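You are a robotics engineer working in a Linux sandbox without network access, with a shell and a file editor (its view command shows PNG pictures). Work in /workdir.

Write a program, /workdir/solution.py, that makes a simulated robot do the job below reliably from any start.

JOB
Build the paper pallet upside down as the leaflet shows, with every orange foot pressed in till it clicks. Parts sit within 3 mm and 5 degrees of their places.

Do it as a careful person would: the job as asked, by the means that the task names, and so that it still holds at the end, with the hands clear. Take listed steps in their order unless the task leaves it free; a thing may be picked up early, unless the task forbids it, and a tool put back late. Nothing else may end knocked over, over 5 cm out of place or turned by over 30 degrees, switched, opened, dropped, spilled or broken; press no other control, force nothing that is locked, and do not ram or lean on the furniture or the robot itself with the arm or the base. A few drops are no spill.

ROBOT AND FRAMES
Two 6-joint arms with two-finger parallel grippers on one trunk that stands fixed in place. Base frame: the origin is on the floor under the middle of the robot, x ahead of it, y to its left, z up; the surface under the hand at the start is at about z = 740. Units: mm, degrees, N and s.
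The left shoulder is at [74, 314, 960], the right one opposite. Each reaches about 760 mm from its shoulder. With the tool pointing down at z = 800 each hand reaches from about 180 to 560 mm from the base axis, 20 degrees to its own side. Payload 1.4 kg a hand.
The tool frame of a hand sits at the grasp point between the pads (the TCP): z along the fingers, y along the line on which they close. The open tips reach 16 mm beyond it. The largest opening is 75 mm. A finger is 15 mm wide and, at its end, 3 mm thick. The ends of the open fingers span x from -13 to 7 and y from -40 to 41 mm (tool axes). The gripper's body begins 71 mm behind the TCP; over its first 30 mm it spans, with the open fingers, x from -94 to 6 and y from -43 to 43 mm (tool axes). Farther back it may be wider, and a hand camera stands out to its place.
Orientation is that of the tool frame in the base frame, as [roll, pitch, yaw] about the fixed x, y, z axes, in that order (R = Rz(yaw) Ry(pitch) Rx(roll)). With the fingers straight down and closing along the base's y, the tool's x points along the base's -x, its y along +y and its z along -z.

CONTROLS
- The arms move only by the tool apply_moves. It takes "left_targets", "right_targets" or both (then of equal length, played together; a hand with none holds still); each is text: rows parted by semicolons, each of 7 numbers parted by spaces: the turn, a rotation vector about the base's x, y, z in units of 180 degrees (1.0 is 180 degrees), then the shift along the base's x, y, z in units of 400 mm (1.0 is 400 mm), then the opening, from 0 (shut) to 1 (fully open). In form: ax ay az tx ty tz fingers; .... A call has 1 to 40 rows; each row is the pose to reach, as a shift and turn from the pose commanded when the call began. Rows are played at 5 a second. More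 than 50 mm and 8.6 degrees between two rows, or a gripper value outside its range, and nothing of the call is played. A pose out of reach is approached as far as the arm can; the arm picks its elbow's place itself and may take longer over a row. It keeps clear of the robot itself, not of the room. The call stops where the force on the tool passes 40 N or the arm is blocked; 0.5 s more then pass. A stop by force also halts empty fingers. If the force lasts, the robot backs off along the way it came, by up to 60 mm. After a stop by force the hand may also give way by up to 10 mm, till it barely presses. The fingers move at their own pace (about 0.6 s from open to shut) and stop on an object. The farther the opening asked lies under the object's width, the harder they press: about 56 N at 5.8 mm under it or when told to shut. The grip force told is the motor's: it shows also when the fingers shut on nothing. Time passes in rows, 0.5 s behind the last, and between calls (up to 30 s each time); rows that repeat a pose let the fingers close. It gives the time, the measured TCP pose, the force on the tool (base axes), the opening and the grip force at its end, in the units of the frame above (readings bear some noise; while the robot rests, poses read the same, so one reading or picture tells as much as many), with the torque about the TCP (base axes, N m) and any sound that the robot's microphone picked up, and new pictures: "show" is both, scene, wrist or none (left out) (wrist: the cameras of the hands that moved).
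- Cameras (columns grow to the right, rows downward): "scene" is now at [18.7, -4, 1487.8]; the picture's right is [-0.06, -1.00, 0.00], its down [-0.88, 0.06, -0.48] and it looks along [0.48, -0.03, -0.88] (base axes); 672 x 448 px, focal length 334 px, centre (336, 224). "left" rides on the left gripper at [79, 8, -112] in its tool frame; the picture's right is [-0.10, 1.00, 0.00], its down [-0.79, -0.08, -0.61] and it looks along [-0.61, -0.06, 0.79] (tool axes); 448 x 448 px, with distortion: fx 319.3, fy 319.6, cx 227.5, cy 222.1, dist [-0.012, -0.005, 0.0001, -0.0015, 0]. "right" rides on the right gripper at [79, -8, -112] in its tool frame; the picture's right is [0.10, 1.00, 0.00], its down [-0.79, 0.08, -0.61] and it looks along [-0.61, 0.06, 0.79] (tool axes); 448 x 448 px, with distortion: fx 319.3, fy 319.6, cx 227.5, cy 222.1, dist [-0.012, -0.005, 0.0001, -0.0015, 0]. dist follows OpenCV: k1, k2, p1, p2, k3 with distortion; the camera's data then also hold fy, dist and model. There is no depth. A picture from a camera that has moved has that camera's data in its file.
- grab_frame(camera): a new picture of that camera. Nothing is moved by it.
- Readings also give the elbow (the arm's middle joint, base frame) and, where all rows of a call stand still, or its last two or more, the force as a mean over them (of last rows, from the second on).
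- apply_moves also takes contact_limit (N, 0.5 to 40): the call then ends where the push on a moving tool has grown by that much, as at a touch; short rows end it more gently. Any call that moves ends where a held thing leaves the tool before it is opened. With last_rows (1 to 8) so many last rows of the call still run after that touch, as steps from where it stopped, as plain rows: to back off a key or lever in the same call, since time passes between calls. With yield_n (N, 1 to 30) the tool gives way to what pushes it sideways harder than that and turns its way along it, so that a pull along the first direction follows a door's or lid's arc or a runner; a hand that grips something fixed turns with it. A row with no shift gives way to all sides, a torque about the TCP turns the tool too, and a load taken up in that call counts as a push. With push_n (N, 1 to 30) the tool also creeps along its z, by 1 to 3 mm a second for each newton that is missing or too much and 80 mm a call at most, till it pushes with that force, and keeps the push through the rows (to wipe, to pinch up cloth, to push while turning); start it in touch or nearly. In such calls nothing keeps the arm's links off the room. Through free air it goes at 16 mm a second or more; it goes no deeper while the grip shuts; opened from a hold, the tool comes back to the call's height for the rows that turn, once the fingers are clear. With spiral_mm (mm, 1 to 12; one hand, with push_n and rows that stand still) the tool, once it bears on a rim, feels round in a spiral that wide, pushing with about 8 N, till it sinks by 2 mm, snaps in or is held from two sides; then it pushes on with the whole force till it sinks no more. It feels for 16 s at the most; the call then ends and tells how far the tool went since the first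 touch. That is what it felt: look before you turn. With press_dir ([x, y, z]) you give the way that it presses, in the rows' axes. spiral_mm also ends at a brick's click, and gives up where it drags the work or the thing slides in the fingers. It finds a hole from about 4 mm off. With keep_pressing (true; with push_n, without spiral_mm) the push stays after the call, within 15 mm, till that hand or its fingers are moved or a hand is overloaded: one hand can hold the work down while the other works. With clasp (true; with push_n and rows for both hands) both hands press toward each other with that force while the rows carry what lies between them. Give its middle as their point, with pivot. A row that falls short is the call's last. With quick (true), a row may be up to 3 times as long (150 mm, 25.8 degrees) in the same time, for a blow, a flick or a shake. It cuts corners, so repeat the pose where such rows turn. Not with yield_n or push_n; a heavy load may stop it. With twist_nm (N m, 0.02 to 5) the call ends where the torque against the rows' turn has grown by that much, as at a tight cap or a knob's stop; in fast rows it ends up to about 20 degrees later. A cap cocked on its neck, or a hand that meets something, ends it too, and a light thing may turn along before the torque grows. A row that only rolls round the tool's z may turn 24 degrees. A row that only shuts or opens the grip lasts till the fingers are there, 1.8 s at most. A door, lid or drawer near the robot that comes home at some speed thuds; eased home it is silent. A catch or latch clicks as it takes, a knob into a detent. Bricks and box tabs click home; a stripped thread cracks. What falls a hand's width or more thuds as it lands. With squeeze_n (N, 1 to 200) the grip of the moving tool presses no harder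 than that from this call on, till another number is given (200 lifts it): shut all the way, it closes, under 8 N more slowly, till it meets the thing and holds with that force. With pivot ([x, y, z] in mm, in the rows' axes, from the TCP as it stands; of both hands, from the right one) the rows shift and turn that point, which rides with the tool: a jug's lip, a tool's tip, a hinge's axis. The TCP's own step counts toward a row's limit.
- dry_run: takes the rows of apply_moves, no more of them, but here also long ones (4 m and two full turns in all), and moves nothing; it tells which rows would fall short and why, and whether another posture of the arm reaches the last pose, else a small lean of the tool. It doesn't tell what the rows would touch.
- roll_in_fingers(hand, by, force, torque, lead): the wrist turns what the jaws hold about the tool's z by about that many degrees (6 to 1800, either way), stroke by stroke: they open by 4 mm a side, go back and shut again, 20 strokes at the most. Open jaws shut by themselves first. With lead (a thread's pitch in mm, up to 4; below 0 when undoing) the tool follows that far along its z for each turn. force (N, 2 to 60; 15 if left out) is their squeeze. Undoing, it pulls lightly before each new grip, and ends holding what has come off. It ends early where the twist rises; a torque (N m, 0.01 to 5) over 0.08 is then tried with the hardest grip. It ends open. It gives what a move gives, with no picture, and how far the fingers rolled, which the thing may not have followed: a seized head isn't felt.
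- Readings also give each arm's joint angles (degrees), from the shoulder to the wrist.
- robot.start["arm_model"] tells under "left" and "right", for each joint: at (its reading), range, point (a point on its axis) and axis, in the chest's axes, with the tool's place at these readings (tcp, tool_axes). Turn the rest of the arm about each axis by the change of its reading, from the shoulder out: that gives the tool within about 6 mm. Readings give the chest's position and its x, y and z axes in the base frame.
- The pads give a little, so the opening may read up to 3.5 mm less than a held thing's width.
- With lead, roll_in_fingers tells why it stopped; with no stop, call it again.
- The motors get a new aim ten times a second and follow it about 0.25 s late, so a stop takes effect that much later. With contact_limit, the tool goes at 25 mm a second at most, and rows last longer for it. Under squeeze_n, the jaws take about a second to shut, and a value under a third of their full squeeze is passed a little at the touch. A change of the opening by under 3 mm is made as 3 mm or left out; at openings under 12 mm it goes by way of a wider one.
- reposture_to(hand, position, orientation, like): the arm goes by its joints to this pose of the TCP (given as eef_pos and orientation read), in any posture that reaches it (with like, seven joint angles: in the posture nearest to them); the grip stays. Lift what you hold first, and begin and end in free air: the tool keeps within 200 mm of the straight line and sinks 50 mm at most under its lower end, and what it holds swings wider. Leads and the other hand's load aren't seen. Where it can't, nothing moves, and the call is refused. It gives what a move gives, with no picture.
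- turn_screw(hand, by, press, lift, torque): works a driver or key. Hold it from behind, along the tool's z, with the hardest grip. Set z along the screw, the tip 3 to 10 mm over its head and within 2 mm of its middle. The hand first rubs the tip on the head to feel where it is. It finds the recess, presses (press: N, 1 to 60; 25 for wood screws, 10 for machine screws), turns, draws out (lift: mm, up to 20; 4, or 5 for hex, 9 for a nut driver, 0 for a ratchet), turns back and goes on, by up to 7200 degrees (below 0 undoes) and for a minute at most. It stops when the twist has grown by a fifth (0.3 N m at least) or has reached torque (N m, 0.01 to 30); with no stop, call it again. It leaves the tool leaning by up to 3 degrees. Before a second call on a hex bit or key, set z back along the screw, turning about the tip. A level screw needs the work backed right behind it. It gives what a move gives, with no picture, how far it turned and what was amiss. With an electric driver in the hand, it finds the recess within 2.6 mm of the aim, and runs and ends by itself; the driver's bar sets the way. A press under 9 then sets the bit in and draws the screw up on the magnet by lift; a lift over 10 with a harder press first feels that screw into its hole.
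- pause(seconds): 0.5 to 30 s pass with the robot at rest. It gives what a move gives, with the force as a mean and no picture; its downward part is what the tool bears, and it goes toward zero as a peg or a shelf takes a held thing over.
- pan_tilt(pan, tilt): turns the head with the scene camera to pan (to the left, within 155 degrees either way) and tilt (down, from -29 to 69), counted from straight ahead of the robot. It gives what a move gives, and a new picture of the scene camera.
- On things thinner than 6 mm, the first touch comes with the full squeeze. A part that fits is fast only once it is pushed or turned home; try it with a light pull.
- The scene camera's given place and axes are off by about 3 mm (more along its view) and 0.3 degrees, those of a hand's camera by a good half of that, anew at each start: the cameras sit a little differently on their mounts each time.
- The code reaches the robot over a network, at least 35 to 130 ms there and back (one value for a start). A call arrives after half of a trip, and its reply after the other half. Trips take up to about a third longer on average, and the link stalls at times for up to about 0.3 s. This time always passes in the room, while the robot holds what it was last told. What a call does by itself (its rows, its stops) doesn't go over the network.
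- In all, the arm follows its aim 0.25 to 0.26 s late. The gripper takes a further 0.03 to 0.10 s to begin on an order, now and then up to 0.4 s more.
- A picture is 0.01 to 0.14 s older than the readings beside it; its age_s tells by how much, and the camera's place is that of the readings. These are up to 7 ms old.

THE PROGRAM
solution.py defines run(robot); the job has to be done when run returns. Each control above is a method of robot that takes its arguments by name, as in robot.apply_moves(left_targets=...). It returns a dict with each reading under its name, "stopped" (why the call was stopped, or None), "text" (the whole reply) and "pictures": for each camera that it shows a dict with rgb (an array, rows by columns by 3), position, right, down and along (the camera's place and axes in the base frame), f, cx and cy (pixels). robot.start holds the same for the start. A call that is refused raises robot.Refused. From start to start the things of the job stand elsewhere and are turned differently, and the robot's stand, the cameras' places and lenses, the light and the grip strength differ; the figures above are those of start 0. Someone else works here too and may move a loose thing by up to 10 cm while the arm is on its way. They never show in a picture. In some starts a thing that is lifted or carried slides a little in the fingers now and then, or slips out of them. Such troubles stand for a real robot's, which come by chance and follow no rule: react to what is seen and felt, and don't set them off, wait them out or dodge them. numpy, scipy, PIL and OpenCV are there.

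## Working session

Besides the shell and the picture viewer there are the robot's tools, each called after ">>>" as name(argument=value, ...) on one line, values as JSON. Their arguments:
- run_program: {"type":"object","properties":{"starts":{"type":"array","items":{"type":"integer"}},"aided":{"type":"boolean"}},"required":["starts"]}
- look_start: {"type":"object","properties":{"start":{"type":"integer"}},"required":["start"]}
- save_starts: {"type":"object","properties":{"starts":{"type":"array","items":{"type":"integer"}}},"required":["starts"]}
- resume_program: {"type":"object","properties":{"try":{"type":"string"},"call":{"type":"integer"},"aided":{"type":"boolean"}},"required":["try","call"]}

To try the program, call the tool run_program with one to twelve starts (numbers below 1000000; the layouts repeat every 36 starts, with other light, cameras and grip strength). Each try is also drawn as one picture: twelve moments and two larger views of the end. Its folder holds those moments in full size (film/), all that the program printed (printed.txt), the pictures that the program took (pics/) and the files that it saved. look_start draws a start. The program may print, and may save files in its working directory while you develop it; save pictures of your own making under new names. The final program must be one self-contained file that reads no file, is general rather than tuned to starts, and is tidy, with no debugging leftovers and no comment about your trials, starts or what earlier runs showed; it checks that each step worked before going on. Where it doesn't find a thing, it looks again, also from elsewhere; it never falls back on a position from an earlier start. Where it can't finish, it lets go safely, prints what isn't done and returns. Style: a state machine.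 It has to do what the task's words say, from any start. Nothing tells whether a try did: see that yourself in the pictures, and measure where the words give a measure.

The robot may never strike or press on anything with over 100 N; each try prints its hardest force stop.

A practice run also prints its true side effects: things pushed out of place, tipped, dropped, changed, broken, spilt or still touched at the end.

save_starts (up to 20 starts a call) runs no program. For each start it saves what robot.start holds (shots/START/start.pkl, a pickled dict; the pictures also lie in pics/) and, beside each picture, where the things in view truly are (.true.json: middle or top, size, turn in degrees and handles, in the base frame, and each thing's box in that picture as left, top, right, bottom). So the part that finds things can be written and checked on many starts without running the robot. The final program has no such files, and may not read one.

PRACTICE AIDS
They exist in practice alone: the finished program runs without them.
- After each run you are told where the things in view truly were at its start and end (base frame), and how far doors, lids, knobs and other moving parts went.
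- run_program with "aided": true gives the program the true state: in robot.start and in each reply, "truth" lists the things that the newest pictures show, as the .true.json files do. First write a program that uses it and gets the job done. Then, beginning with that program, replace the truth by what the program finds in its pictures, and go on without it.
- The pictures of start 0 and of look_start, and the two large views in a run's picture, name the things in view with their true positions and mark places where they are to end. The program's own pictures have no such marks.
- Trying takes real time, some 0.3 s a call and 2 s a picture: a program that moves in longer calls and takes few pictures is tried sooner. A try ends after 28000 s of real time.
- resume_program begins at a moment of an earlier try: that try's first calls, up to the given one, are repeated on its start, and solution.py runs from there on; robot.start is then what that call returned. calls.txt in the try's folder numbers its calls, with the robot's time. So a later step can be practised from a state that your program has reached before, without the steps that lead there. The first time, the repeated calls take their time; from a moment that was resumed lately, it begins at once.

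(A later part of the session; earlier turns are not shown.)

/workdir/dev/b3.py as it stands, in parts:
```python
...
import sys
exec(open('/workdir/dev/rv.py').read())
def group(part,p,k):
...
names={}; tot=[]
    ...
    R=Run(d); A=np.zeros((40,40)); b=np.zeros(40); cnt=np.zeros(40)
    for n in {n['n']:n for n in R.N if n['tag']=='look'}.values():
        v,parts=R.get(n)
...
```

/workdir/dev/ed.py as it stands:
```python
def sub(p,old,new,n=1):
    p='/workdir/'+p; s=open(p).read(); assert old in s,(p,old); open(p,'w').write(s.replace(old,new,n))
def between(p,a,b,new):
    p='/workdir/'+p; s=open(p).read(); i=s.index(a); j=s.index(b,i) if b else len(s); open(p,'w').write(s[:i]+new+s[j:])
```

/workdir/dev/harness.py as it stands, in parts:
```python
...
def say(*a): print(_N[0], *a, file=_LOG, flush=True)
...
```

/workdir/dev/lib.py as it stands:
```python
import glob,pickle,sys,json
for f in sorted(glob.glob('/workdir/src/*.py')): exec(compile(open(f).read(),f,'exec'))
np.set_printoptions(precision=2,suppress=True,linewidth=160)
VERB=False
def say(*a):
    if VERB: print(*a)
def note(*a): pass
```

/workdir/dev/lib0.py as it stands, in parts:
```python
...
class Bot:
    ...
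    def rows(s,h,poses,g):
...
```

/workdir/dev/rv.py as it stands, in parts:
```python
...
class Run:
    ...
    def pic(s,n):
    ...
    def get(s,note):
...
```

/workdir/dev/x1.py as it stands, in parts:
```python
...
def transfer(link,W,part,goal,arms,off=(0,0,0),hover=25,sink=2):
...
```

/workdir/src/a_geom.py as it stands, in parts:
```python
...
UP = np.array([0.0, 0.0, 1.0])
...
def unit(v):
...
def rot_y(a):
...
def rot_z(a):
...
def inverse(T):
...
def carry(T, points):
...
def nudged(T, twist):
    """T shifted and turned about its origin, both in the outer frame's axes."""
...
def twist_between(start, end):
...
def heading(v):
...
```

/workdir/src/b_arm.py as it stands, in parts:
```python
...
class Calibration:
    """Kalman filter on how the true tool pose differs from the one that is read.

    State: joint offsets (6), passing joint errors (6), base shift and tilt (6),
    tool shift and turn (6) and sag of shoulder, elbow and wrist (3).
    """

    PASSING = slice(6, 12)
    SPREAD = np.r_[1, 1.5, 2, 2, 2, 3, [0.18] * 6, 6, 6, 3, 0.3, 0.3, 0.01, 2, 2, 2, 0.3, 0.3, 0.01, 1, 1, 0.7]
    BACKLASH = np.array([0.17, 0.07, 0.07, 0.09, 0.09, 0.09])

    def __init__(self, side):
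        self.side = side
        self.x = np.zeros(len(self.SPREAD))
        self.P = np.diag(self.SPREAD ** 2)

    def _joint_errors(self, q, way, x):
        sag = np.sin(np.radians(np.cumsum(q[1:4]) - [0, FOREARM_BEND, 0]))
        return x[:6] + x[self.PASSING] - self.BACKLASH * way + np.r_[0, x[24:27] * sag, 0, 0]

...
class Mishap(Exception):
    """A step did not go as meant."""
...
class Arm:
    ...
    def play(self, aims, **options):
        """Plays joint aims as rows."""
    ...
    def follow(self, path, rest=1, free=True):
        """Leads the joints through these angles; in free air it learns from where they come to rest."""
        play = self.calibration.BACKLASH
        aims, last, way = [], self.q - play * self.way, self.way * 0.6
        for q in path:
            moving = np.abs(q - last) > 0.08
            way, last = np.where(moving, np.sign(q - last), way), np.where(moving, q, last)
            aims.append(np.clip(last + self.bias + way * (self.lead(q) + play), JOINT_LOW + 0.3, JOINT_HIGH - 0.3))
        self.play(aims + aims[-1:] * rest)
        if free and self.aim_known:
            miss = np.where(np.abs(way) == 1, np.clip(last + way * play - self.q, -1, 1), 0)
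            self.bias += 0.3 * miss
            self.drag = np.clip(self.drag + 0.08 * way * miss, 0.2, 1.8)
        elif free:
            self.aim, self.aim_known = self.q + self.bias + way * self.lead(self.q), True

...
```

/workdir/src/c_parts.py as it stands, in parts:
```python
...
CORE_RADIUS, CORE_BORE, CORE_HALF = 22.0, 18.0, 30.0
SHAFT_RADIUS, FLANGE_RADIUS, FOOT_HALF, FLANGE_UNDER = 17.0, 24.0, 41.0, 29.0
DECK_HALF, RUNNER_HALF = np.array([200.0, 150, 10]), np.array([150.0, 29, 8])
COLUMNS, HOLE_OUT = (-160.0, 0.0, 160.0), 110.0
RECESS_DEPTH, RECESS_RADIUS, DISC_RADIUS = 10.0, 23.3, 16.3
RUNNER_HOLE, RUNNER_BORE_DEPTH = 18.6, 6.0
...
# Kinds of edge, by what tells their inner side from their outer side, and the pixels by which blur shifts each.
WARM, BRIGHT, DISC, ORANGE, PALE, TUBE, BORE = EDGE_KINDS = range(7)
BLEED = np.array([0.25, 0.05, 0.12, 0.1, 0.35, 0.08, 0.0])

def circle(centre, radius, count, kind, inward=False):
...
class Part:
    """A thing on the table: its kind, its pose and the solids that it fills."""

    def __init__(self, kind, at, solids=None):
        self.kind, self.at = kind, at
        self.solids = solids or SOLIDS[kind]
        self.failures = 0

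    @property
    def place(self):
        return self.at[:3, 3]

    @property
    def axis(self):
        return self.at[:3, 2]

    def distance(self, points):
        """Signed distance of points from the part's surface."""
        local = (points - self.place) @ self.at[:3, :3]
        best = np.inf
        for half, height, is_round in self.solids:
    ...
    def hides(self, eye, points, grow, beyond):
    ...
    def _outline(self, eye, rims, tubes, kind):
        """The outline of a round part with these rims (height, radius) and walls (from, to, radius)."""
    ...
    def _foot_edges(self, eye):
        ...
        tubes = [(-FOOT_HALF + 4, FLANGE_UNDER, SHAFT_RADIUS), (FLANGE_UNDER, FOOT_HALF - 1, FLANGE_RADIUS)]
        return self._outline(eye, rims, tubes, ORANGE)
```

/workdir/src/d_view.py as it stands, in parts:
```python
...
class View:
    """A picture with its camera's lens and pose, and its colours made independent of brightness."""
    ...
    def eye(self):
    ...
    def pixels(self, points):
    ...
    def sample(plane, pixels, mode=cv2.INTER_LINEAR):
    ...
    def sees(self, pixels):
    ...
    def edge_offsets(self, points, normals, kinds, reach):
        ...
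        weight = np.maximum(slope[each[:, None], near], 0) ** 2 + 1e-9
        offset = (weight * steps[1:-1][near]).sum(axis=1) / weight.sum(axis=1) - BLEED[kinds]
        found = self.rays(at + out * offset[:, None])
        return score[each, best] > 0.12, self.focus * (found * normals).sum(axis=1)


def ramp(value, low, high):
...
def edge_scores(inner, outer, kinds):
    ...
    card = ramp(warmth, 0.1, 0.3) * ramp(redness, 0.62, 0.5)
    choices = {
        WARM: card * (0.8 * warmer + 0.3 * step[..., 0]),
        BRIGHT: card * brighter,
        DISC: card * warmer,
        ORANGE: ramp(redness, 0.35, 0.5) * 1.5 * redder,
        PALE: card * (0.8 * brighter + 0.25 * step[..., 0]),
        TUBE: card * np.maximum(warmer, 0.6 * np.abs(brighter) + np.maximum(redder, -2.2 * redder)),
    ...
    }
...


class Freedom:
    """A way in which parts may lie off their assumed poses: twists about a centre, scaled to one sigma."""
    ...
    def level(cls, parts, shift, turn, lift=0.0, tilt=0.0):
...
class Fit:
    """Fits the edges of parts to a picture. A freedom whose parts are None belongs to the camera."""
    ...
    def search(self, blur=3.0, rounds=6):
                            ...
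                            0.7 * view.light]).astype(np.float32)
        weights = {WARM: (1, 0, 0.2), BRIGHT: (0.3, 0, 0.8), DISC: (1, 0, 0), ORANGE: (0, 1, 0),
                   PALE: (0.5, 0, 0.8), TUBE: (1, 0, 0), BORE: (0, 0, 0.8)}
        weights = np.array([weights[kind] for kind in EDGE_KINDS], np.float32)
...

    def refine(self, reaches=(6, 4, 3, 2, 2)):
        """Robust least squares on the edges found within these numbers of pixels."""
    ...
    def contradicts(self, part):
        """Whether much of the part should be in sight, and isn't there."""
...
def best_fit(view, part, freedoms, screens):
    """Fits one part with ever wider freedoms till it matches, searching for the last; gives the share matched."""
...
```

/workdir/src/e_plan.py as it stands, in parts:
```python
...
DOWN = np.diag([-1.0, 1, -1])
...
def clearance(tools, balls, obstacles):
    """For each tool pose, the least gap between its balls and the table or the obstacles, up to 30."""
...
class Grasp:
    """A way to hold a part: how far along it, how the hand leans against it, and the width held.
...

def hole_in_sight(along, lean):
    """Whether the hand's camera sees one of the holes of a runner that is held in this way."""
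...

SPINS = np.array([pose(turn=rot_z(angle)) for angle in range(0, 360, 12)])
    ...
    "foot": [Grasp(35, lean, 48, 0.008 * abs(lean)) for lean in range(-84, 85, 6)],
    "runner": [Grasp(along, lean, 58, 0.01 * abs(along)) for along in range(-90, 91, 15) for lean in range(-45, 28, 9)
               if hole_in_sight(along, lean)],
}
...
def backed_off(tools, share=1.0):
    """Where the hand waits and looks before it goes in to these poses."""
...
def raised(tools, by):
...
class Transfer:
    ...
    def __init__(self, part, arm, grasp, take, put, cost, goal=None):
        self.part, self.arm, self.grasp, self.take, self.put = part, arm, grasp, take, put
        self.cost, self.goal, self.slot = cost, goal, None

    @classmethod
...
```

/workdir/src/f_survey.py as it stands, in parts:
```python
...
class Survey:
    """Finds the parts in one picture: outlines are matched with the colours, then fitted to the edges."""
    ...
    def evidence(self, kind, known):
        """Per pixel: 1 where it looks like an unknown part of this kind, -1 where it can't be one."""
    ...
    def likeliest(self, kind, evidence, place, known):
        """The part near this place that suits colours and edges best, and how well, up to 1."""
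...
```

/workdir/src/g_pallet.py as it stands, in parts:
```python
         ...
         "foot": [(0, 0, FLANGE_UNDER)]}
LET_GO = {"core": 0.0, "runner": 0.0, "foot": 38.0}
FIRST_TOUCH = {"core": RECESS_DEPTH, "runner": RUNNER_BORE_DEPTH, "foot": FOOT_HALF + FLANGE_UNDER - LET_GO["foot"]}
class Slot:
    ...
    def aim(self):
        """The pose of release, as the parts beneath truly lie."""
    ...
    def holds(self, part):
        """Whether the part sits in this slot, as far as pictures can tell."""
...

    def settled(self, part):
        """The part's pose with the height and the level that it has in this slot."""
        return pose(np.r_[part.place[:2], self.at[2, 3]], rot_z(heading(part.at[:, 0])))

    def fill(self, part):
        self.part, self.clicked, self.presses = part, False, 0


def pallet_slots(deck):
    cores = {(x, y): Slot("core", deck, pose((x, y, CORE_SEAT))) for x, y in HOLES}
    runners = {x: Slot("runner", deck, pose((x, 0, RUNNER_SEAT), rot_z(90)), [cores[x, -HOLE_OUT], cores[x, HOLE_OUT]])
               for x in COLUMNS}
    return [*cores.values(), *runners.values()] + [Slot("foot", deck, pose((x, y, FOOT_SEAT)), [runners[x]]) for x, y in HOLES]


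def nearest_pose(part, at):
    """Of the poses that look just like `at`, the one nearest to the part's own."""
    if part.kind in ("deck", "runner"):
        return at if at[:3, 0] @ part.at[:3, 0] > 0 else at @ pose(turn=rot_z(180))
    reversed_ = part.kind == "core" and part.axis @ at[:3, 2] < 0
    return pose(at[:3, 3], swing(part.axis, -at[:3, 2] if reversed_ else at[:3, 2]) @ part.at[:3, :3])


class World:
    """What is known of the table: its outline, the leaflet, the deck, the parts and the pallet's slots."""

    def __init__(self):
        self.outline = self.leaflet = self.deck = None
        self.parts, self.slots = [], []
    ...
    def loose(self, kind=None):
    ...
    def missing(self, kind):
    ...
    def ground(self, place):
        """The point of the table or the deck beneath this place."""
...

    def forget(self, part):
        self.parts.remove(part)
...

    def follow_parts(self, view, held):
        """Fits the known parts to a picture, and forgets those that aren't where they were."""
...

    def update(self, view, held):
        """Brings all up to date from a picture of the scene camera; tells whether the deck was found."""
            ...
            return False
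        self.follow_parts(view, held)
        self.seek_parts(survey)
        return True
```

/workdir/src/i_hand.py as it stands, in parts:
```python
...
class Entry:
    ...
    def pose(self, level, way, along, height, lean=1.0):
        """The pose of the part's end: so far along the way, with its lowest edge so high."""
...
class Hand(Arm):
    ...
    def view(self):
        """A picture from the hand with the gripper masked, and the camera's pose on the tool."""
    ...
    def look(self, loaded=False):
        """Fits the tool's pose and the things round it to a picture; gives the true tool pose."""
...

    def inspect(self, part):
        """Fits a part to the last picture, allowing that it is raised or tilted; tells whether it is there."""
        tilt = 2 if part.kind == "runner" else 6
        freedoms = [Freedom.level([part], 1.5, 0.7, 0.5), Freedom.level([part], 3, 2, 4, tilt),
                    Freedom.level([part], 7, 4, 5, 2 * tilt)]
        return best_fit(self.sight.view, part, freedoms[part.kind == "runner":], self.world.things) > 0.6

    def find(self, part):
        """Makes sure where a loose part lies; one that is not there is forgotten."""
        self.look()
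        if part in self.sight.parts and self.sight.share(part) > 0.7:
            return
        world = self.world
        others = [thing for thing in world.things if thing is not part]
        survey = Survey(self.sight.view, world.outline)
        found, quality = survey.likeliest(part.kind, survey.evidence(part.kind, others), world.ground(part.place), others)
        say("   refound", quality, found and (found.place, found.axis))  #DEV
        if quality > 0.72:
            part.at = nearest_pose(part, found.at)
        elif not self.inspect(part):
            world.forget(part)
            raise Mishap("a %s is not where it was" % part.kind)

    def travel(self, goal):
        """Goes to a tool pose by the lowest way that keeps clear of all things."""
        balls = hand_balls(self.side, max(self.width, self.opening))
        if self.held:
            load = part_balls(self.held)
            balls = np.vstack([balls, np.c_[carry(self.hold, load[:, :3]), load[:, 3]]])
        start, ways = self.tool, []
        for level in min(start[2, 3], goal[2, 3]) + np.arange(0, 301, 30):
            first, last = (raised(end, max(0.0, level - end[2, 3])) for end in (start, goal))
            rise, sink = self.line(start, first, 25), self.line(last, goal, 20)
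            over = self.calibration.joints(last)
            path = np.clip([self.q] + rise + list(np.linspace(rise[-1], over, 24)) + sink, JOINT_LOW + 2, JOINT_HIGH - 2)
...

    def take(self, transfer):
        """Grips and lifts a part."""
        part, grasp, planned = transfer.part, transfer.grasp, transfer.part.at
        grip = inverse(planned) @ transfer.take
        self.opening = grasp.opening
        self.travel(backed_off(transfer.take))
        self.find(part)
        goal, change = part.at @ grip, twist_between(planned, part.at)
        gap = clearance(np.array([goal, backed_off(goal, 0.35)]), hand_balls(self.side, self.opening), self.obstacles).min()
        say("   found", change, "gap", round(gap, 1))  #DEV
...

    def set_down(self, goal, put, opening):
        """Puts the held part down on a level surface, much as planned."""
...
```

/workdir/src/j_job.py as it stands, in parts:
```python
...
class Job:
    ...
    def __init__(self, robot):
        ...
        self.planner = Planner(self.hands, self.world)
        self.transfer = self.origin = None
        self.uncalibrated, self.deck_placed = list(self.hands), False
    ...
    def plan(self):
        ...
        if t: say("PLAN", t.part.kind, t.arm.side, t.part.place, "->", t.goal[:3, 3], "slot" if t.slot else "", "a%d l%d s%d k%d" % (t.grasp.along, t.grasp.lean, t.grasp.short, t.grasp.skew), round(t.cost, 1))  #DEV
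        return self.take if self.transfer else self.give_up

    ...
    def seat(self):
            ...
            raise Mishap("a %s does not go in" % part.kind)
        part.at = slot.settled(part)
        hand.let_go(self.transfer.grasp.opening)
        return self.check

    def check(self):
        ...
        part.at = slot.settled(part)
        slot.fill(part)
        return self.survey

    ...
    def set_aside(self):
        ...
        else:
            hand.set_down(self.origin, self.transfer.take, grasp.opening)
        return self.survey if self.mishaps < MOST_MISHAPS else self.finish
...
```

View /workdir/dev/a.png

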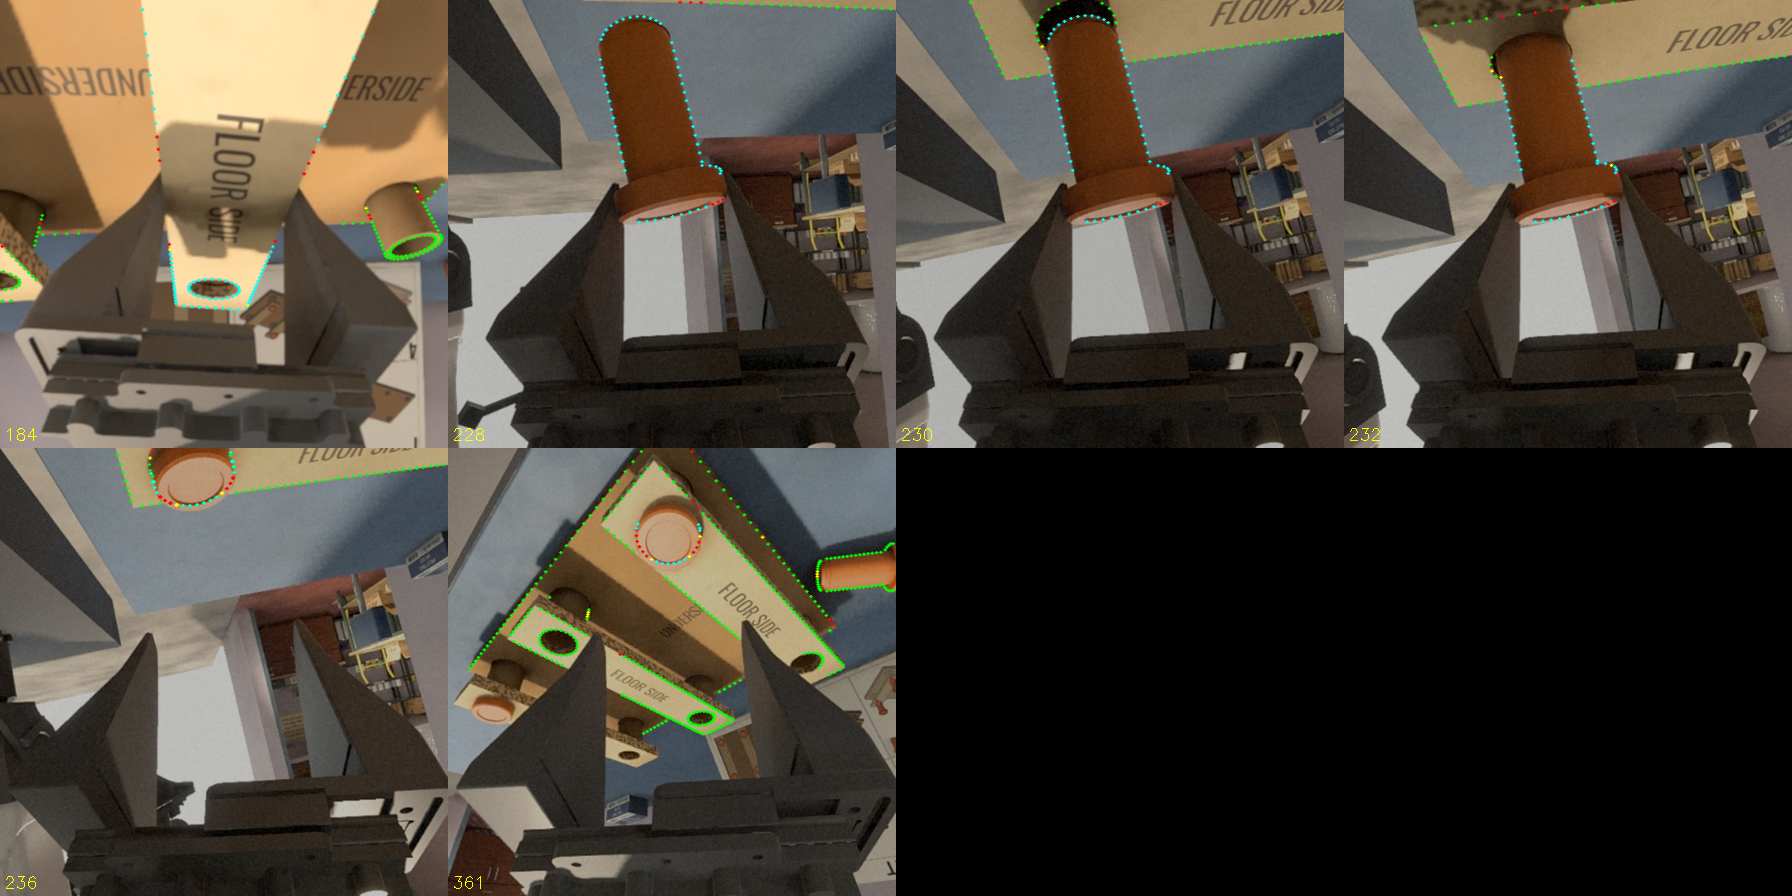

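```bash
cd /workdir && python dev/ov.py runs/019_start9 329,331,333,341 1.0; python - <<'EOF'
import pickle
N,C=pickle.load(open('/workdir/runs/019_start9/notes.pkl','rb'))
for k in (329,331,333,335,338,341):
    print(k,[(t['centre'],t['tilt']) for t in C[k-1][2].get('truth',[]) if t['name']=='pallet foot' and abs(t['centre'][1])<400 and t['centre'][2]>765])
EOF
```

```text
329 [([266.0, -191.0, 791.0], 0), ([531.0, 361.0, 828.0], 84)]
331 [([266.0, -191.0, 791.0], 0), ([286.0, 45.0, 844.0], 1)]
333 [([266.0, -191.0, 791.0], 0), ([283.0, 44.0, 807.0], 8)]
335 [([266.0, -191.0, 791.0], 0), ([283.0, 44.0, 807.0], 9)]
338 [([266.0, -191.0, 791.0], 0), ([280.0, 38.0, 801.0], 0)]
341 [([266.0, -191.0, 791.0], 0), ([280.0, 38.0, 801.0], 0)]
```

View /workdir/dev/a.png

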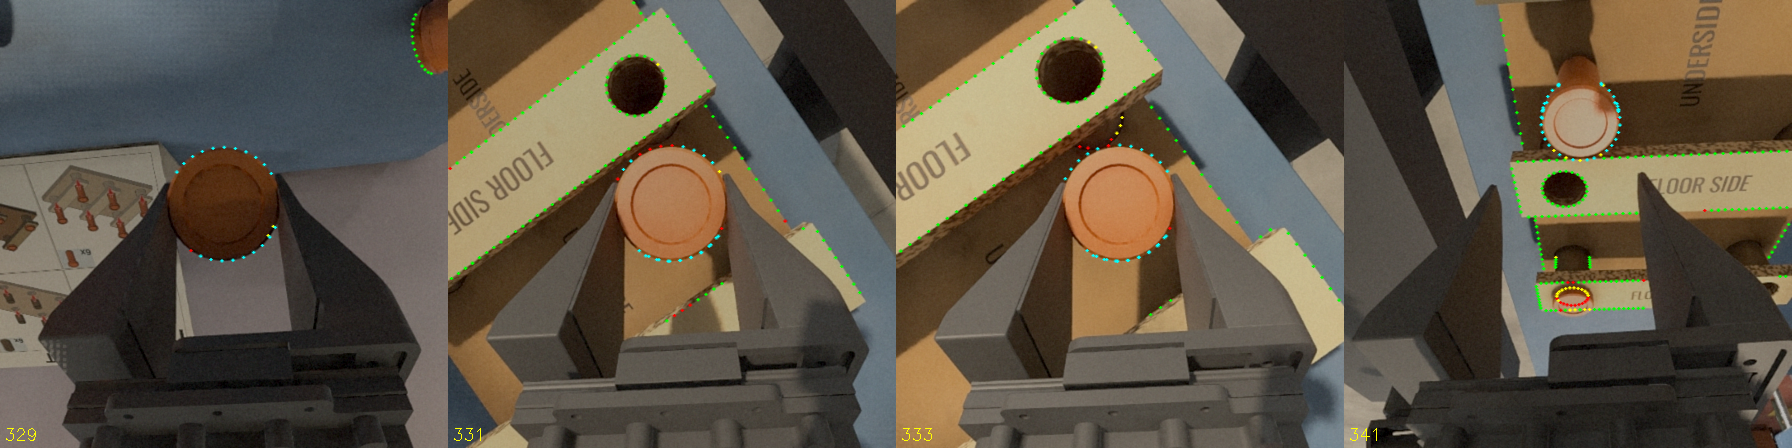

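```bash
cd /workdir && cat > dev/c1.py <<'EOF'
import sys
exec(open('/workdir/dev/rv.py').read())
out={}
for d in sys.argv[1:]:
    R=Run(d)
    for n in list({n['n']:n for n in R.N if n['tag']=='look'}.values())[::2]:
        v,parts=R.get(n)
        for p in parts:
            pts={'foot':[(0,0,41)],'runner':[(70,0,8),(-70,0,8)],'deck':[(80,130,10),(-80,-130,10),(80,-130,10),(-80,130,10)],'core':[]}[p.kind]
            for q in pts:
                P=carry(p.at,[q]); px=v.pixels(P)
                if v.sees(px)[0] and unit(v.eye-P[0])@p.axis>.3 and not any(o.hides(v.eye,P,3,-3)[0] for o in parts if o is not p):
                    l=np.log(v.sample(v.rgb,px)[0]+6); out.setdefault(p.kind,[]).append([l[0]-l[1],l[1]-l[2],l[1]])
im=np.full((400,700,3),255,np.uint8)
for (k,r),c in zip(sorted(out.items()),((0,120,200),(0,0,255),(0,160,0))):
    r=np.array(r); print(k,len(r),'red',np.percentile(r[:,0],[2,20,50,80,98]),'gb',np.percentile(r[:,1],[2,20,50,80,98]),'pink',np.percentile(r[:,0]-.5*r[:,1],[2,20,50,80,98]))
    for a in r: cv2.circle(im,(int(50+a[0]*600),int(350-a[1]*350)),2,c,-1)
for t in np.arange(0,1.01,.2): cv2.putText(im,'%.1f'%t,(int(40+t*600),395),0,.4,0); cv2.putText(im,'%.1f'%t,(0,int(350-t*350)),0,.4,0)
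cv2.imwrite('dev/a.png',im)
EOF
python dev/c1.py runs/019_start6 runs/019_start9
python - <<'EOF'
s=open('/workdir/dev/b2.py').read().replace("24","40")
s=s.replace("        w=fo/","""        at=v.pixels(P); o=unit(v.pixels(P+.1*Nn)-at); Y=np.log(v.rgb@np.float32([.3,.5,.2])+6); con=v.sample(Y,at-2.5*o)-v.sample(Y,at+2.5*o); off=off+BLEED[K]
        for kk in set(K): G[:,names.setdefault('z contrast %d'%kk,len(names))]=con*(K==kk)
        w=fo/""").replace("if n['tag']=='look'}.values()","if n['tag']=='look' and n['n']%3<2}.values()")
open('/workdir/dev/b3.py','w').write(s)
EOF
python dev/b3.py runs/019_start6 runs/019_start9
```

```text
deck 70 red [0.3  0.33 0.34 0.36 0.39] gb [0.41 0.46 0.53 0.56 0.61] pink [0.02 0.06 0.09 0.1  0.12]
foot 54 red [0.57 0.67 0.69 0.75 0.86] gb [0.36 0.57 0.76 0.87 1.01] pink [0.23 0.29 0.32 0.38 0.62]
runner 90 red [0.05 0.11 0.17 0.18 0.21] gb [0.29 0.31 0.33 0.35 0.4 ] pink [-0.1  -0.05 -0.    0.02  0.04]
core bore        n  1367  -0.06 +-0.05   [-0.04 -0.13]
core bottom      n   553   0.01 +-0.05   [-0.    0.03]
core top         n   985  -0.16 +-0.03   [-0.18 -0.11]
core wall        n  1814   0.04 +-0.03   [0.03 0.04]
deck edge 0      n  2081   0.17 +-0.06   [0.14 0.2 ]
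deck edge 1      n   578  -0.06 +-0.09   [ 0.03 -0.09]
deck ring 1      n   430  -0.32 +-0.05   [-0.29 -0.35]
deck ring 2      n   882  -0.07 +-0.03   [-0.05 -0.06]
foot flange      n  2759   0.08 +-0.03   [0.08 0.1 ]
foot shaft       n  1931  -0.19 +-0.03   [-0.18 -0.17]
foot tip         n  1065  -0.23 +-0.08   [-0.13 -0.35]
runner edge 1    n  1849  -0.16 +-0.06   [-0.15 -0.19]
runner edge 4    n  3229   0.29 +-0.04   [0.29 0.29]
runner ring 4    n  1634   0.22 +-0.06   [0.15 0.32]
z contrast 0     n  1851   0.17 +-0.07   [0.2  0.14]
z contrast 1     n  2848   0.22 +-0.05   [0.22 0.22]
z contrast 2     n   583   0.51 +-0.09   [0.28 0.65]
z contrast 3     n  4814   0.35 +-0.05   [0.32 0.34]
z contrast 4     n  4851   0.17 +-0.04   [0.2  0.13]
z contrast 5     n  1446   0.11 +-0.04   [0.18 0.06]
z contrast 6     n  1366   0.12 +-0.06   [0.12 0.16]
```

View /workdir/dev/a.png

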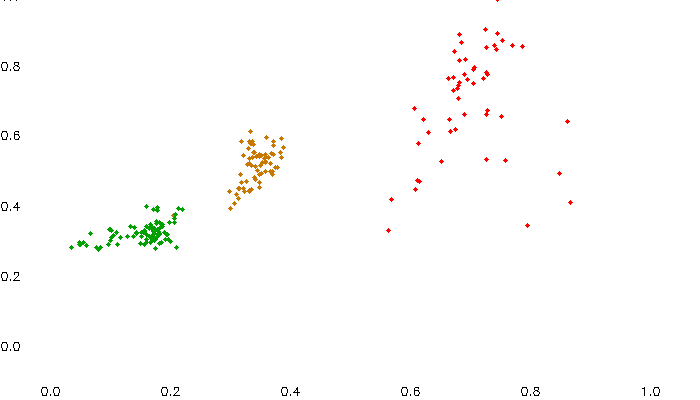

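```bash
cd /workdir && cat > dev/c2.py <<'EOF'
exec(open('/workdir/dev/rv.py').read())
R=Run('runs/019_start9')
for k,pts in ((236,[(195,30),(205,20),(260,25)]),(331,[(222,200),(222,160),(222,250),(100,160),(230,290)]),(341,[(238,122),(238,148),(228,300),(330,190),(200,130),(290,60)]),(361,[(220,90),(220,112),(45,262),(290,150)])):
    v=View(R.pic(k))
    for p in pts:
        l=np.log(v.rgb[p[1],p[0]]+6); print(k,p,v.rgb[p[1],p[0]].round(),'red %.2f gb %.2f pink %.2f'%(l[0]-l[1],l[1]-l[2],l[0]-1.5*l[1]+.5*l[2]))
EOF
python dev/c2.py; python dev/ov.py runs/019_start9 338,363 2.0
```

```text
236 (195, 30) [163. 128.  97.] red 0.23 gb 0.26 pink 0.10
236 (205, 20) [163. 126.  97.] red 0.25 gb 0.25 pink 0.12
236 (260, 25) [160. 142. 100.] red 0.11 gb 0.33 pink -0.05
331 (222, 200) [153. 102.  64.] red 0.39 gb 0.43 pink 0.17
331 (222, 160) [150. 109.  76.] red 0.30 gb 0.35 pink 0.13
331 (222, 250) [148.  85.  43.] red 0.53 gb 0.62 pink 0.22
331 (100, 160) [134. 118.  89.] red 0.12 gb 0.26 pink -0.01
331 (230, 290) [122.  86.  45.] red 0.33 gb 0.59 pink 0.04
341 (238, 122) [156. 138. 112.] red 0.11 gb 0.20 pink 0.01
341 (238, 148) [120.  83.  57.] red 0.35 gb 0.34 pink 0.18
341 (228, 300) [155. 124.  95.] red 0.21 gb 0.25 pink 0.09
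341 (330, 190) [109.  96.  68.] red 0.12 gb 0.32 pink -0.04
341 (200, 130) [132.  87.  51.] red 0.39 gb 0.48 pink 0.15
341 (290, 60) [123.  88.  46.] red 0.32 gb 0.58 pink 0.03
361 (220, 90) [171. 137. 105.] red 0.21 gb 0.25 pink 0.09
361 (220, 112) [172. 131. 101.] red 0.26 gb 0.25 pink 0.14
361 (45, 262) [174. 141. 109.] red 0.21 gb 0.25 pink 0.08
361 (290, 150) [161. 147. 109.] red 0.09 gb 0.29 pink -0.06
```

View /workdir/dev/a.png

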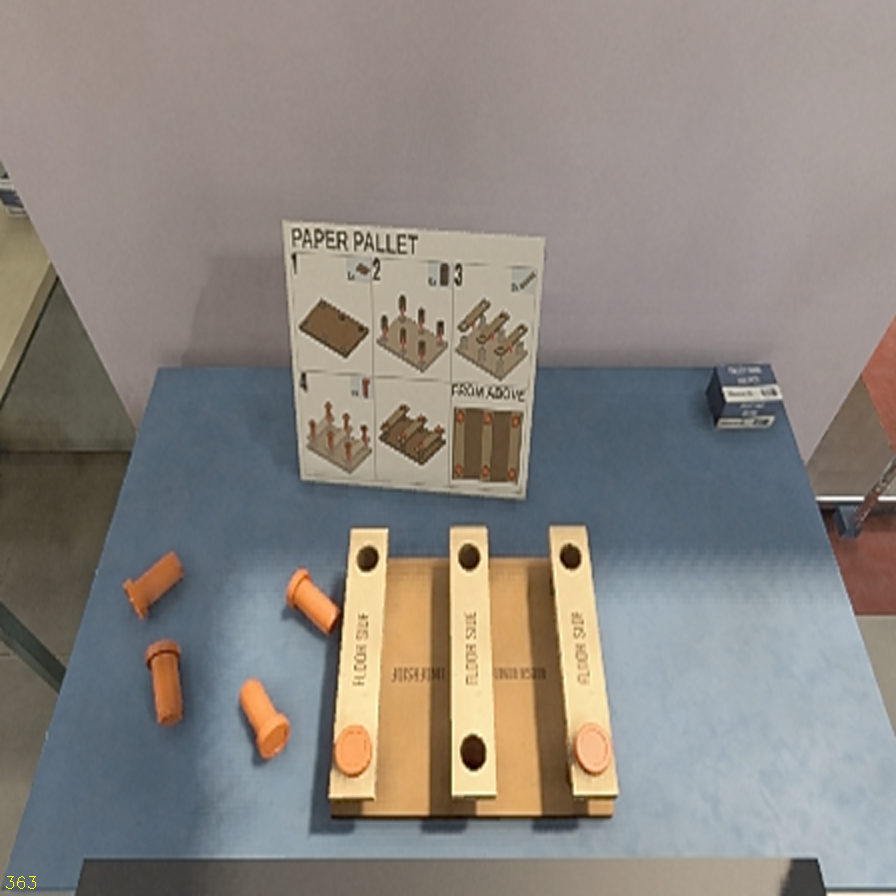

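```bash
cd /workdir && python - <<'EOF'
exec(open('dev/ed.py').read())
# edges
sub('src/c_parts.py','''WARM, BRIGHT, DISC, ORANGE, PALE, TUBE, BORE = EDGE_KINDS = range(7)
BLEED = np.array([0.25, 0.05, 0.12, 0.1, 0.35, 0.08, 0.0])''','''WARM, BRIGHT, DISC, ORANGE, GLOSS, PALE, TUBE, BORE = EDGE_KINDS = range(8)
BLEED = np.array([0.2, -0.2, 0.0, 0.0, 0.1, 0.3, 0.0, -0.2])''')
sub('src/c_parts.py','SHAFT_RADIUS, FLANGE_RADIUS, FOOT_HALF, FLANGE_UNDER = 17.0','SHAFT_RADIUS, FLANGE_RADIUS, FOOT_HALF, FLANGE_UNDER = 16.8')
sub('src/c_parts.py','''        return self._outline(eye, rims, tubes, ORANGE)
''','''        rows = self._outline(eye, rims, tubes, ORANGE)
        if eye[2] > FOOT_HALF:
            rows[rows[:, 2] == FOOT_HALF - 1, 9] = GLOSS
        return rows
''')
sub('src/d_view.py','''        offset = (weight * steps[1:-1][near]).sum(axis=1) / weight.sum(axis=1) - BLEED[kinds]
''','''        contrast = np.log((inner[each, best].sum(axis=1) + 18) / (outer[each, best].sum(axis=1) + 18))
        offset = (weight * steps[1:-1][near]).sum(axis=1) / weight.sum(axis=1) - BLEED[kinds] - 0.25 * contrast
''')
sub('src/d_view.py','''    choices = {
''','''    orange, pink = ramp(redness, 0.35, 0.5) * 1.5 * redder, 1.5 * redness - 0.5 * warmth
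    glare = np.maximum(3.75 * redder - 1.25 * warmer, 0.5 * brighter) * ramp(pink, -0.02, 0.06) * ramp(warmth, 0.1, 0.25)
    choices = {
''')
sub('src/d_view.py','''        ORANGE: ramp(redness, 0.35, 0.5) * 1.5 * redder,
''','''        ORANGE: orange,
        GLOSS: np.maximum(orange, glare),
''')
sub('src/d_view.py','''ORANGE: (0, 1, 0),
                   PALE''','''ORANGE: (0, 1, 0),
                   GLOSS: (0, 1, 0.3), PALE''')
# backlash
sub('src/b_arm.py','''    tool shift and turn (6) and sag of shoulder, elbow and wrist (3).''','''    tool shift and turn (6), sag of shoulder, elbow and wrist (3) and more or less backlash (6).''')
sub('src/b_arm.py','''0.3, 0.3, 0.01, 1, 1, 0.7]''','''0.3, 0.3, 0.01, 1, 1, 0.7,
                   [0.08] * 6]''')
sub('src/b_arm.py','''    def _joint_errors(self, q, way, x):''','''    @property
    def backlash(self):
        return np.maximum(self.BACKLASH + self.x[27:], 0)

    def _joint_errors(self, q, way, x):''')
sub('src/b_arm.py','- self.BACKLASH * way +','- (self.BACKLASH + x[27:]) * way +')
sub('src/b_arm.py','''        play = self.calibration.BACKLASH
        aims, last, way = [], self.q - play * self.way, self.way * 0.6
        for q in path:
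            moving = np.abs(q - last) > 0.08
''','''        play = self.calibration.backlash
        aims, last, way, run = [], self.q - play * self.way, self.way * 0.6, np.zeros(6)
        for q in path:
            moving = np.abs(q - last) > 0.08
            run = np.where(moving, np.where(run * (q - last) > 0, run, 0) + q - last, run)
''')
sub('src/b_arm.py','''        self.play(aims + aims[-1:] * rest)
''','''        self.play(aims + aims[-1:] * rest)
        self.way = np.where(np.abs(run) > 0.35, np.sign(run), self.way)
''')
# runner grasps
between('src/e_plan.py','def hole_in_sight','SPINS =','''def hole_slant(along, lean):
    """How slantwise the hand's camera sees the best hole of a runner that is held in this way; infinite if it sees none."""
    holes = (np.array([[-HOLE_OUT, 0, 0], [HOLE_OUT, 0, 0]]) - [along, 0, 0]) @ rot_y(lean) @ DOWN
    angles = np.degrees(np.arctan2(79 - holes[:, 0], 115 + holes[:, 2]))
    return np.where((angles > 9) & (angles < 51), np.abs(angles - lean), np.inf).min()


''')
sub('src/e_plan.py','''    "runner": [Grasp(along, lean, 58, 0.01 * abs(along)) for along in range(-90, 91, 15) for lean in range(-45, 28, 9)
               if hole_in_sight(along, lean)],''','''    "runner": [Grasp(along, lean, 58, 0.01 * abs(along) + (hole_slant(along, lean) / 50) ** 2)
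               for along in range(-90, 91, 15) for lean in range(-45, 28, 9) if hole_slant(along, lean) < 90],''')
sub('src/e_plan.py','''        self.cost, self.goal, self.slot = cost, goal, None
''','''        self.cost, self.origin, self.goal, self.slot = cost, part.at, goal, None
''')
# slots
sub('src/g_pallet.py','''LET_GO =''','''PLAY = {"core": 1.3, "runner": 1.0, "foot": 0.0}
LET_GO =''')
between('src/g_pallet.py','    def settled(self','    def fill(self','''    def settled(self, part):
        """The part's pose as far as this slot allows it."""
        middle = np.r_[self.aim[:2, 3], self.at[2, 3]]
        off = (part.place - middle) * [1, 1, 0]
        return pose(middle + unit(off) * min(np.linalg.norm(off), PLAY[self.kind]), rot_z(heading(part.at[:, 0])))

    def guesses(self):
        """The poses that a part may have come to here: seated, on the rim, or caught in it askew."""
        poses = [self.at, raised(self.at, {"core": RECESS_DEPTH, "runner": RUNNER_BORE_DEPTH, "foot": 30}[self.kind])]
        if self.kind == "core":
            poses += [nudged(self.at, np.r_[5 * (way + UP), 15 * np.cross(UP, way)]) for way in SPINS[::4, :3, 0]]
        return poses

    def shows_hole(self, view):
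        """Whether the hole for a core shows its grey floor, or the hole for a foot its dark inside."""
        if self.kind == "core":
            floor = self.at[:3, 3] - CORE_HALF * UP
            return view.sample(view.warmth, view.pixels(floor + 5 * unit((floor - view.eye) * [1, 1, 0]))[None])[0] < 0.2
        top = raised(self.supports[0].part.at, RUNNER_HALF[2])
        light = view.sample(view.light, view.pixels(np.vstack([np.r_[self.aim[:2, 3], top[2, 3]],
                                                               carry(top, [(x, 18, 0) for x in (-70, 0, 70)])])))
        return light[0] < np.median(light[1:]) - 0.75

    @property
    def ready(self):
        return self.part is None and all(support.part for support in self.supports)

''')
sub('src/g_pallet.py','''    def forget(self, part):''','''    def slot_at(self, part):
        """The slot, ready for its part, at which this part lies; or None."""
        return next((slot for slot in self.slots if slot.kind == part.kind and slot.ready
                     and np.linalg.norm(slot.at[:2, 3] - part.place[:2]) < 20 and part.place[2] > slot.at[2, 3] - 8), None)

    def forget(self, part):''')
between('src/g_pallet.py','    def follow_parts(self','    def update(self','''    def follow_seated(self, view):
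        """Forgets the parts that have left their slots."""
        for slot in self.slots[::-1]:
            if slot.part and not any(slot in other.supports for other in self.slots if other.part):
                part = Part(slot.kind, slot.part.at)
                fit = Fit(view, [part], [Freedom.level([part], 1.5, 1)], [thing for thing in self.things if thing is not slot.part])
                if slot.shows_hole(view) if slot.kind == "foot" else fit.refine((3, 2, 2)).contradicts(part):
                    say("lost", part.kind, slot.part.place, "seated", fit.shown, fit.matched)  #DEV
                    self.forget(slot.part)

    def follow_loose(self, view, held):
        """Fits the loose parts to a picture, and forgets those that aren't where they were."""
        for part in [part for part in self.loose() if part not in held]:
            at = part.at
            fit = Fit(view, [part], [Freedom.level([part], 4, 4)], self.things).refine((3, 2, 2))
            if np.linalg.norm(part.place - at[:3, 3]) < 3:
                part.at = at
            if fit.shown[0] > 12 and fit.share(part) < 0.6:
                say("lost", part.kind, at[:3, 3], fit.shown, fit.matched)  #DEV
                self.forget(part)

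    def seek_in_slot(self, view, slot):
        """The part that lies unknown at this slot, or None."""
        if any(part.distance(slot.at[:3, 3]) < 10 for part in self.loose()) or slot.kind != "runner" and slot.shows_hole(view):
            return None
        parts = [Part(slot.kind, at) for at in slot.guesses()]
        shares = [Fit(view, [part], [Freedom.level([part], 1.5, 1.5)], self.things).refine((2, 2)).share(part) for part in parts]
        shares[0] += 0.15
        if slot.kind == "foot" or max(shares) > 0.6:
            say("found in slot", slot.kind, slot.at[:3, 3], np.array(shares) * 100)  #DEV
            return parts[np.argmax(shares)]
        return None

    def seek_parts(self, survey):
        """Looks for the missing parts: in the slots, then on the table and the deck."""
        for slot in self.slots:
            part = slot.ready and self.missing(slot.kind) and self.seek_in_slot(survey.view, slot)
            if part:
                self.parts.append(part)
        for kind in ("foot", "runner", "core"):
            while self.missing(kind):
                part = survey.find(kind, self.things)
                if part is None:
                    break
                say("found", part.kind, part.place, part.axis, round(survey.last, 2))  #DEV
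                self.parts.append(part)

''')
sub('src/g_pallet.py','''        self.follow_parts(view, held)
''','''        self.follow_seated(view)
        self.follow_loose(view, held)
''')
# hand
between('src/i_hand.py','    def inspect(self','    def travel(self','''    def inspect(self, part):
        """Fits a part to the last picture, allowing that it is raised or tilted; tells whether it is there."""
        tilt, slot = 2 if part.kind == "runner" else 6, self.world.slot_at(part)
        best = (0.0, part.at)
        for at in [part.at] + ([nearest_pose(part, at) for at in slot.guesses()] if slot else []):
            part.at = at
            freedoms = [Freedom.level([part], 1.5, 0.7, 0.5), Freedom.level([part], 3, 2, 4, tilt),
                        Freedom.level([part], 7, 4, 5, 2 * tilt)]
            share = best_fit(self.sight.view, part, freedoms[part.kind == "runner":], self.world.things)
            best = (share, part.at) if share > best[0] + 0.07 else best
            if best[0] > 0.75:
                break
        part.at = best[1]
        return best[0] > 0.6

    def find(self, part):
        """Makes sure where a loose part lies; one that is not there is forgotten."""
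        self.look()
        world = self.world
        if not world.slot_at(part):
            if part in self.sight.parts and self.sight.share(part) > 0.7:
                return
            others = [thing for thing in world.things if thing is not part]
            survey = Survey(self.sight.view, world.outline)
            found, quality = survey.likeliest(part.kind, survey.evidence(part.kind, others), world.ground(part.place), others)
            say("   refound", quality, found and (found.place, found.axis))  #DEV
            if quality > 0.72:
                part.at = nearest_pose(part, found.at)
                return
        if not self.inspect(part):
            world.forget(part)
            raise Mishap("a %s is not where it was" % part.kind)

''')
between('src/i_hand.py','    def take(self','        gap = clearance(np.array([goal','''    def take(self, transfer):
        """Grips and lifts the part that has just been found."""
        part, grasp = transfer.part, transfer.grasp
        grip = inverse(transfer.origin) @ transfer.take
        goal, change = part.at @ grip, twist_between(transfer.origin, part.at)
''')
sub('src/j_job.py','return self.take if self.transfer else self.give_up','return self.sight if self.transfer else self.give_up')
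between('src/j_job.py','    def take(self','    def set_down(self','''    def sight(self):
        """Looks at the part from close by; one that already sits in a slot stays there."""
        hand, part = self.transfer.arm, self.transfer.part
        part.failures += 1
        hand.opening = self.transfer.grasp.opening
        hand.travel(backed_off(self.transfer.take))
        hand.find(part)
        slot = self.world.slot_at(part)
        if slot and slot.holds(part):
            slot.fill(part)
            return self.survey
        return self.take

    def take(self):
        self.transfer.arm.take(self.transfer)
        return self.seat if self.transfer.slot else self.set_down

''')
sub('src/j_job.py','''        part.at = slot.settled(part)
        slot.fill(part)
''','''        slot.fill(part)
''')
sub('src/g_pallet.py','''        self.part, self.clicked, self.presses = part, False, 0
''','''        self.part, self.clicked, self.presses = part, False, 0
        if part:
            part.at = self.settled(part)
''')
sub('src/j_job.py','self.transfer = self.origin = None','self.transfer = None')
sub('src/j_job.py','hand.set_down(self.origin,','hand.set_down(self.transfer.origin,')
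EOF
cat dev/p2.py; python dev/build.py; python dev/b2.py runs/019_start6 runs/019_start9
```

```text
exec(open('/workdir/dev/lib.py').read()); import time
D=pickle.load(open('data/worlds.pkl','rb')); SC=pickle.load(open('data/scenes.pkl','rb'))
class A:
    def __init__(s,side): s.side=side; s.calibration=Calibration(side)
arms=[A('left'),A('right')]
def world(s):
    W=[Part(*p) for p in D[s][0]]
    for p in W[1:]:
        t=min([t for t in SC[s]['truth'] if p.kind in t['name']],key=lambda t:np.linalg.norm(p.place-t['centre'])); p.at[:2,3]=t['centre'][:2]
    w=World(); w.leaflet,w.deck,w.parts,w.outline=W[0],W[1],W[2:],D[s][1]; w.slots=pallet_slots(w.deck); return w
for s in [int(a) for a in sys.argv[1:] if a.isdigit()]:
    t0=time.time(); w=world(s); P=Planner(arms,w); out=['h%.1f'%P.hardest_slot(w.deck)]
    t=P.deck_shift()
    if t:
        d=unit(t.put[:3,3]-t.take[:3,3])*DECK_SHIFT; w.deck.at=shifted(w.deck.at,d); out.append('SHIFT%s %.1f'%(d[:2].round(),t.cost))
    for n in range(32):
        free=[x for x in w.slots if x.part is None]
        if not free: break
        free=[x for x in free if x.kind==free[0].kind]
        t=P.next_transfer(free)
        if not t: out.append('STUCK %s %s'%(free[0].kind,[(*p.place[:2].round().tolist(),round(heading(p.axis))) for p in w.loose(free[0].kind)])); break
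        g=t.grasp; fetch=g not in GRASPS[t.part.kind]
        if fetch: P.fetched.append(t.part); out.append('[%d:%s%s(%d,%d)a%dl%ds%dk%d:%.1f]'%(n,t.part.kind[0],t.arm.side[0].upper(),*t.part.place[:2],g.along,g.lean,g.short,g.skew,t.cost) if t.cost>2.3 or n<6 else '+')
        elif t.cost>3.9 or t.part.kind!='foot' and (t.cost>1.9 or not t.slot): out.append('%s%s%d%s:%.1f'%(t.part.kind[0],t.arm.side[0].upper(),g.lean,'' if t.slot else '^',t.cost))
        t.part.at=t.slot.at if t.slot else t.goal
        if t.slot:
            t.slot.part=t.part
            if t.slot.kind=='foot' and not P.press(t.slot): out.append('NOPRESS')
    print(s,'%.0fs'%(time.time()-t0),n,' '.join(out),flush=True)
2100 lines
core bore        n  2344   0.00 +-0.02   [ 0.01 -0.01]
core bottom      n   990   0.00 +-0.04   [-0.01  0.01]
core top         n  1703  -0.14 +-0.02   [-0.16 -0.12]
core wall        n  3091   0.04 +-0.02   [0.04 0.04]
deck edge 0      n  3096   0.03 +-0.03   [0.02 0.03]
deck edge 1      n   652   0.07 +-0.07   [0.11 0.07]
deck ring 1      n   602  -0.19 +-0.04   [-0.16 -0.23]
deck ring 2      n  1176  -0.06 +-0.03   [-0.06 -0.05]
foot flange      n  4682   0.10 +-0.02   [0.09 0.13]
foot shaft       n  3224   0.03 +-0.02   [0.03 0.04]
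foot tip         n  1859  -0.09 +-0.06   [-0.03 -0.16]
runner edge 1    n  2603  -0.02 +-0.03   [-0.04 -0.01]
runner edge 5    n  5192   0.06 +-0.02   [0.1  0.01]
runner ring 5    n  2483   0.01 +-0.02   [-0.02  0.05]
```

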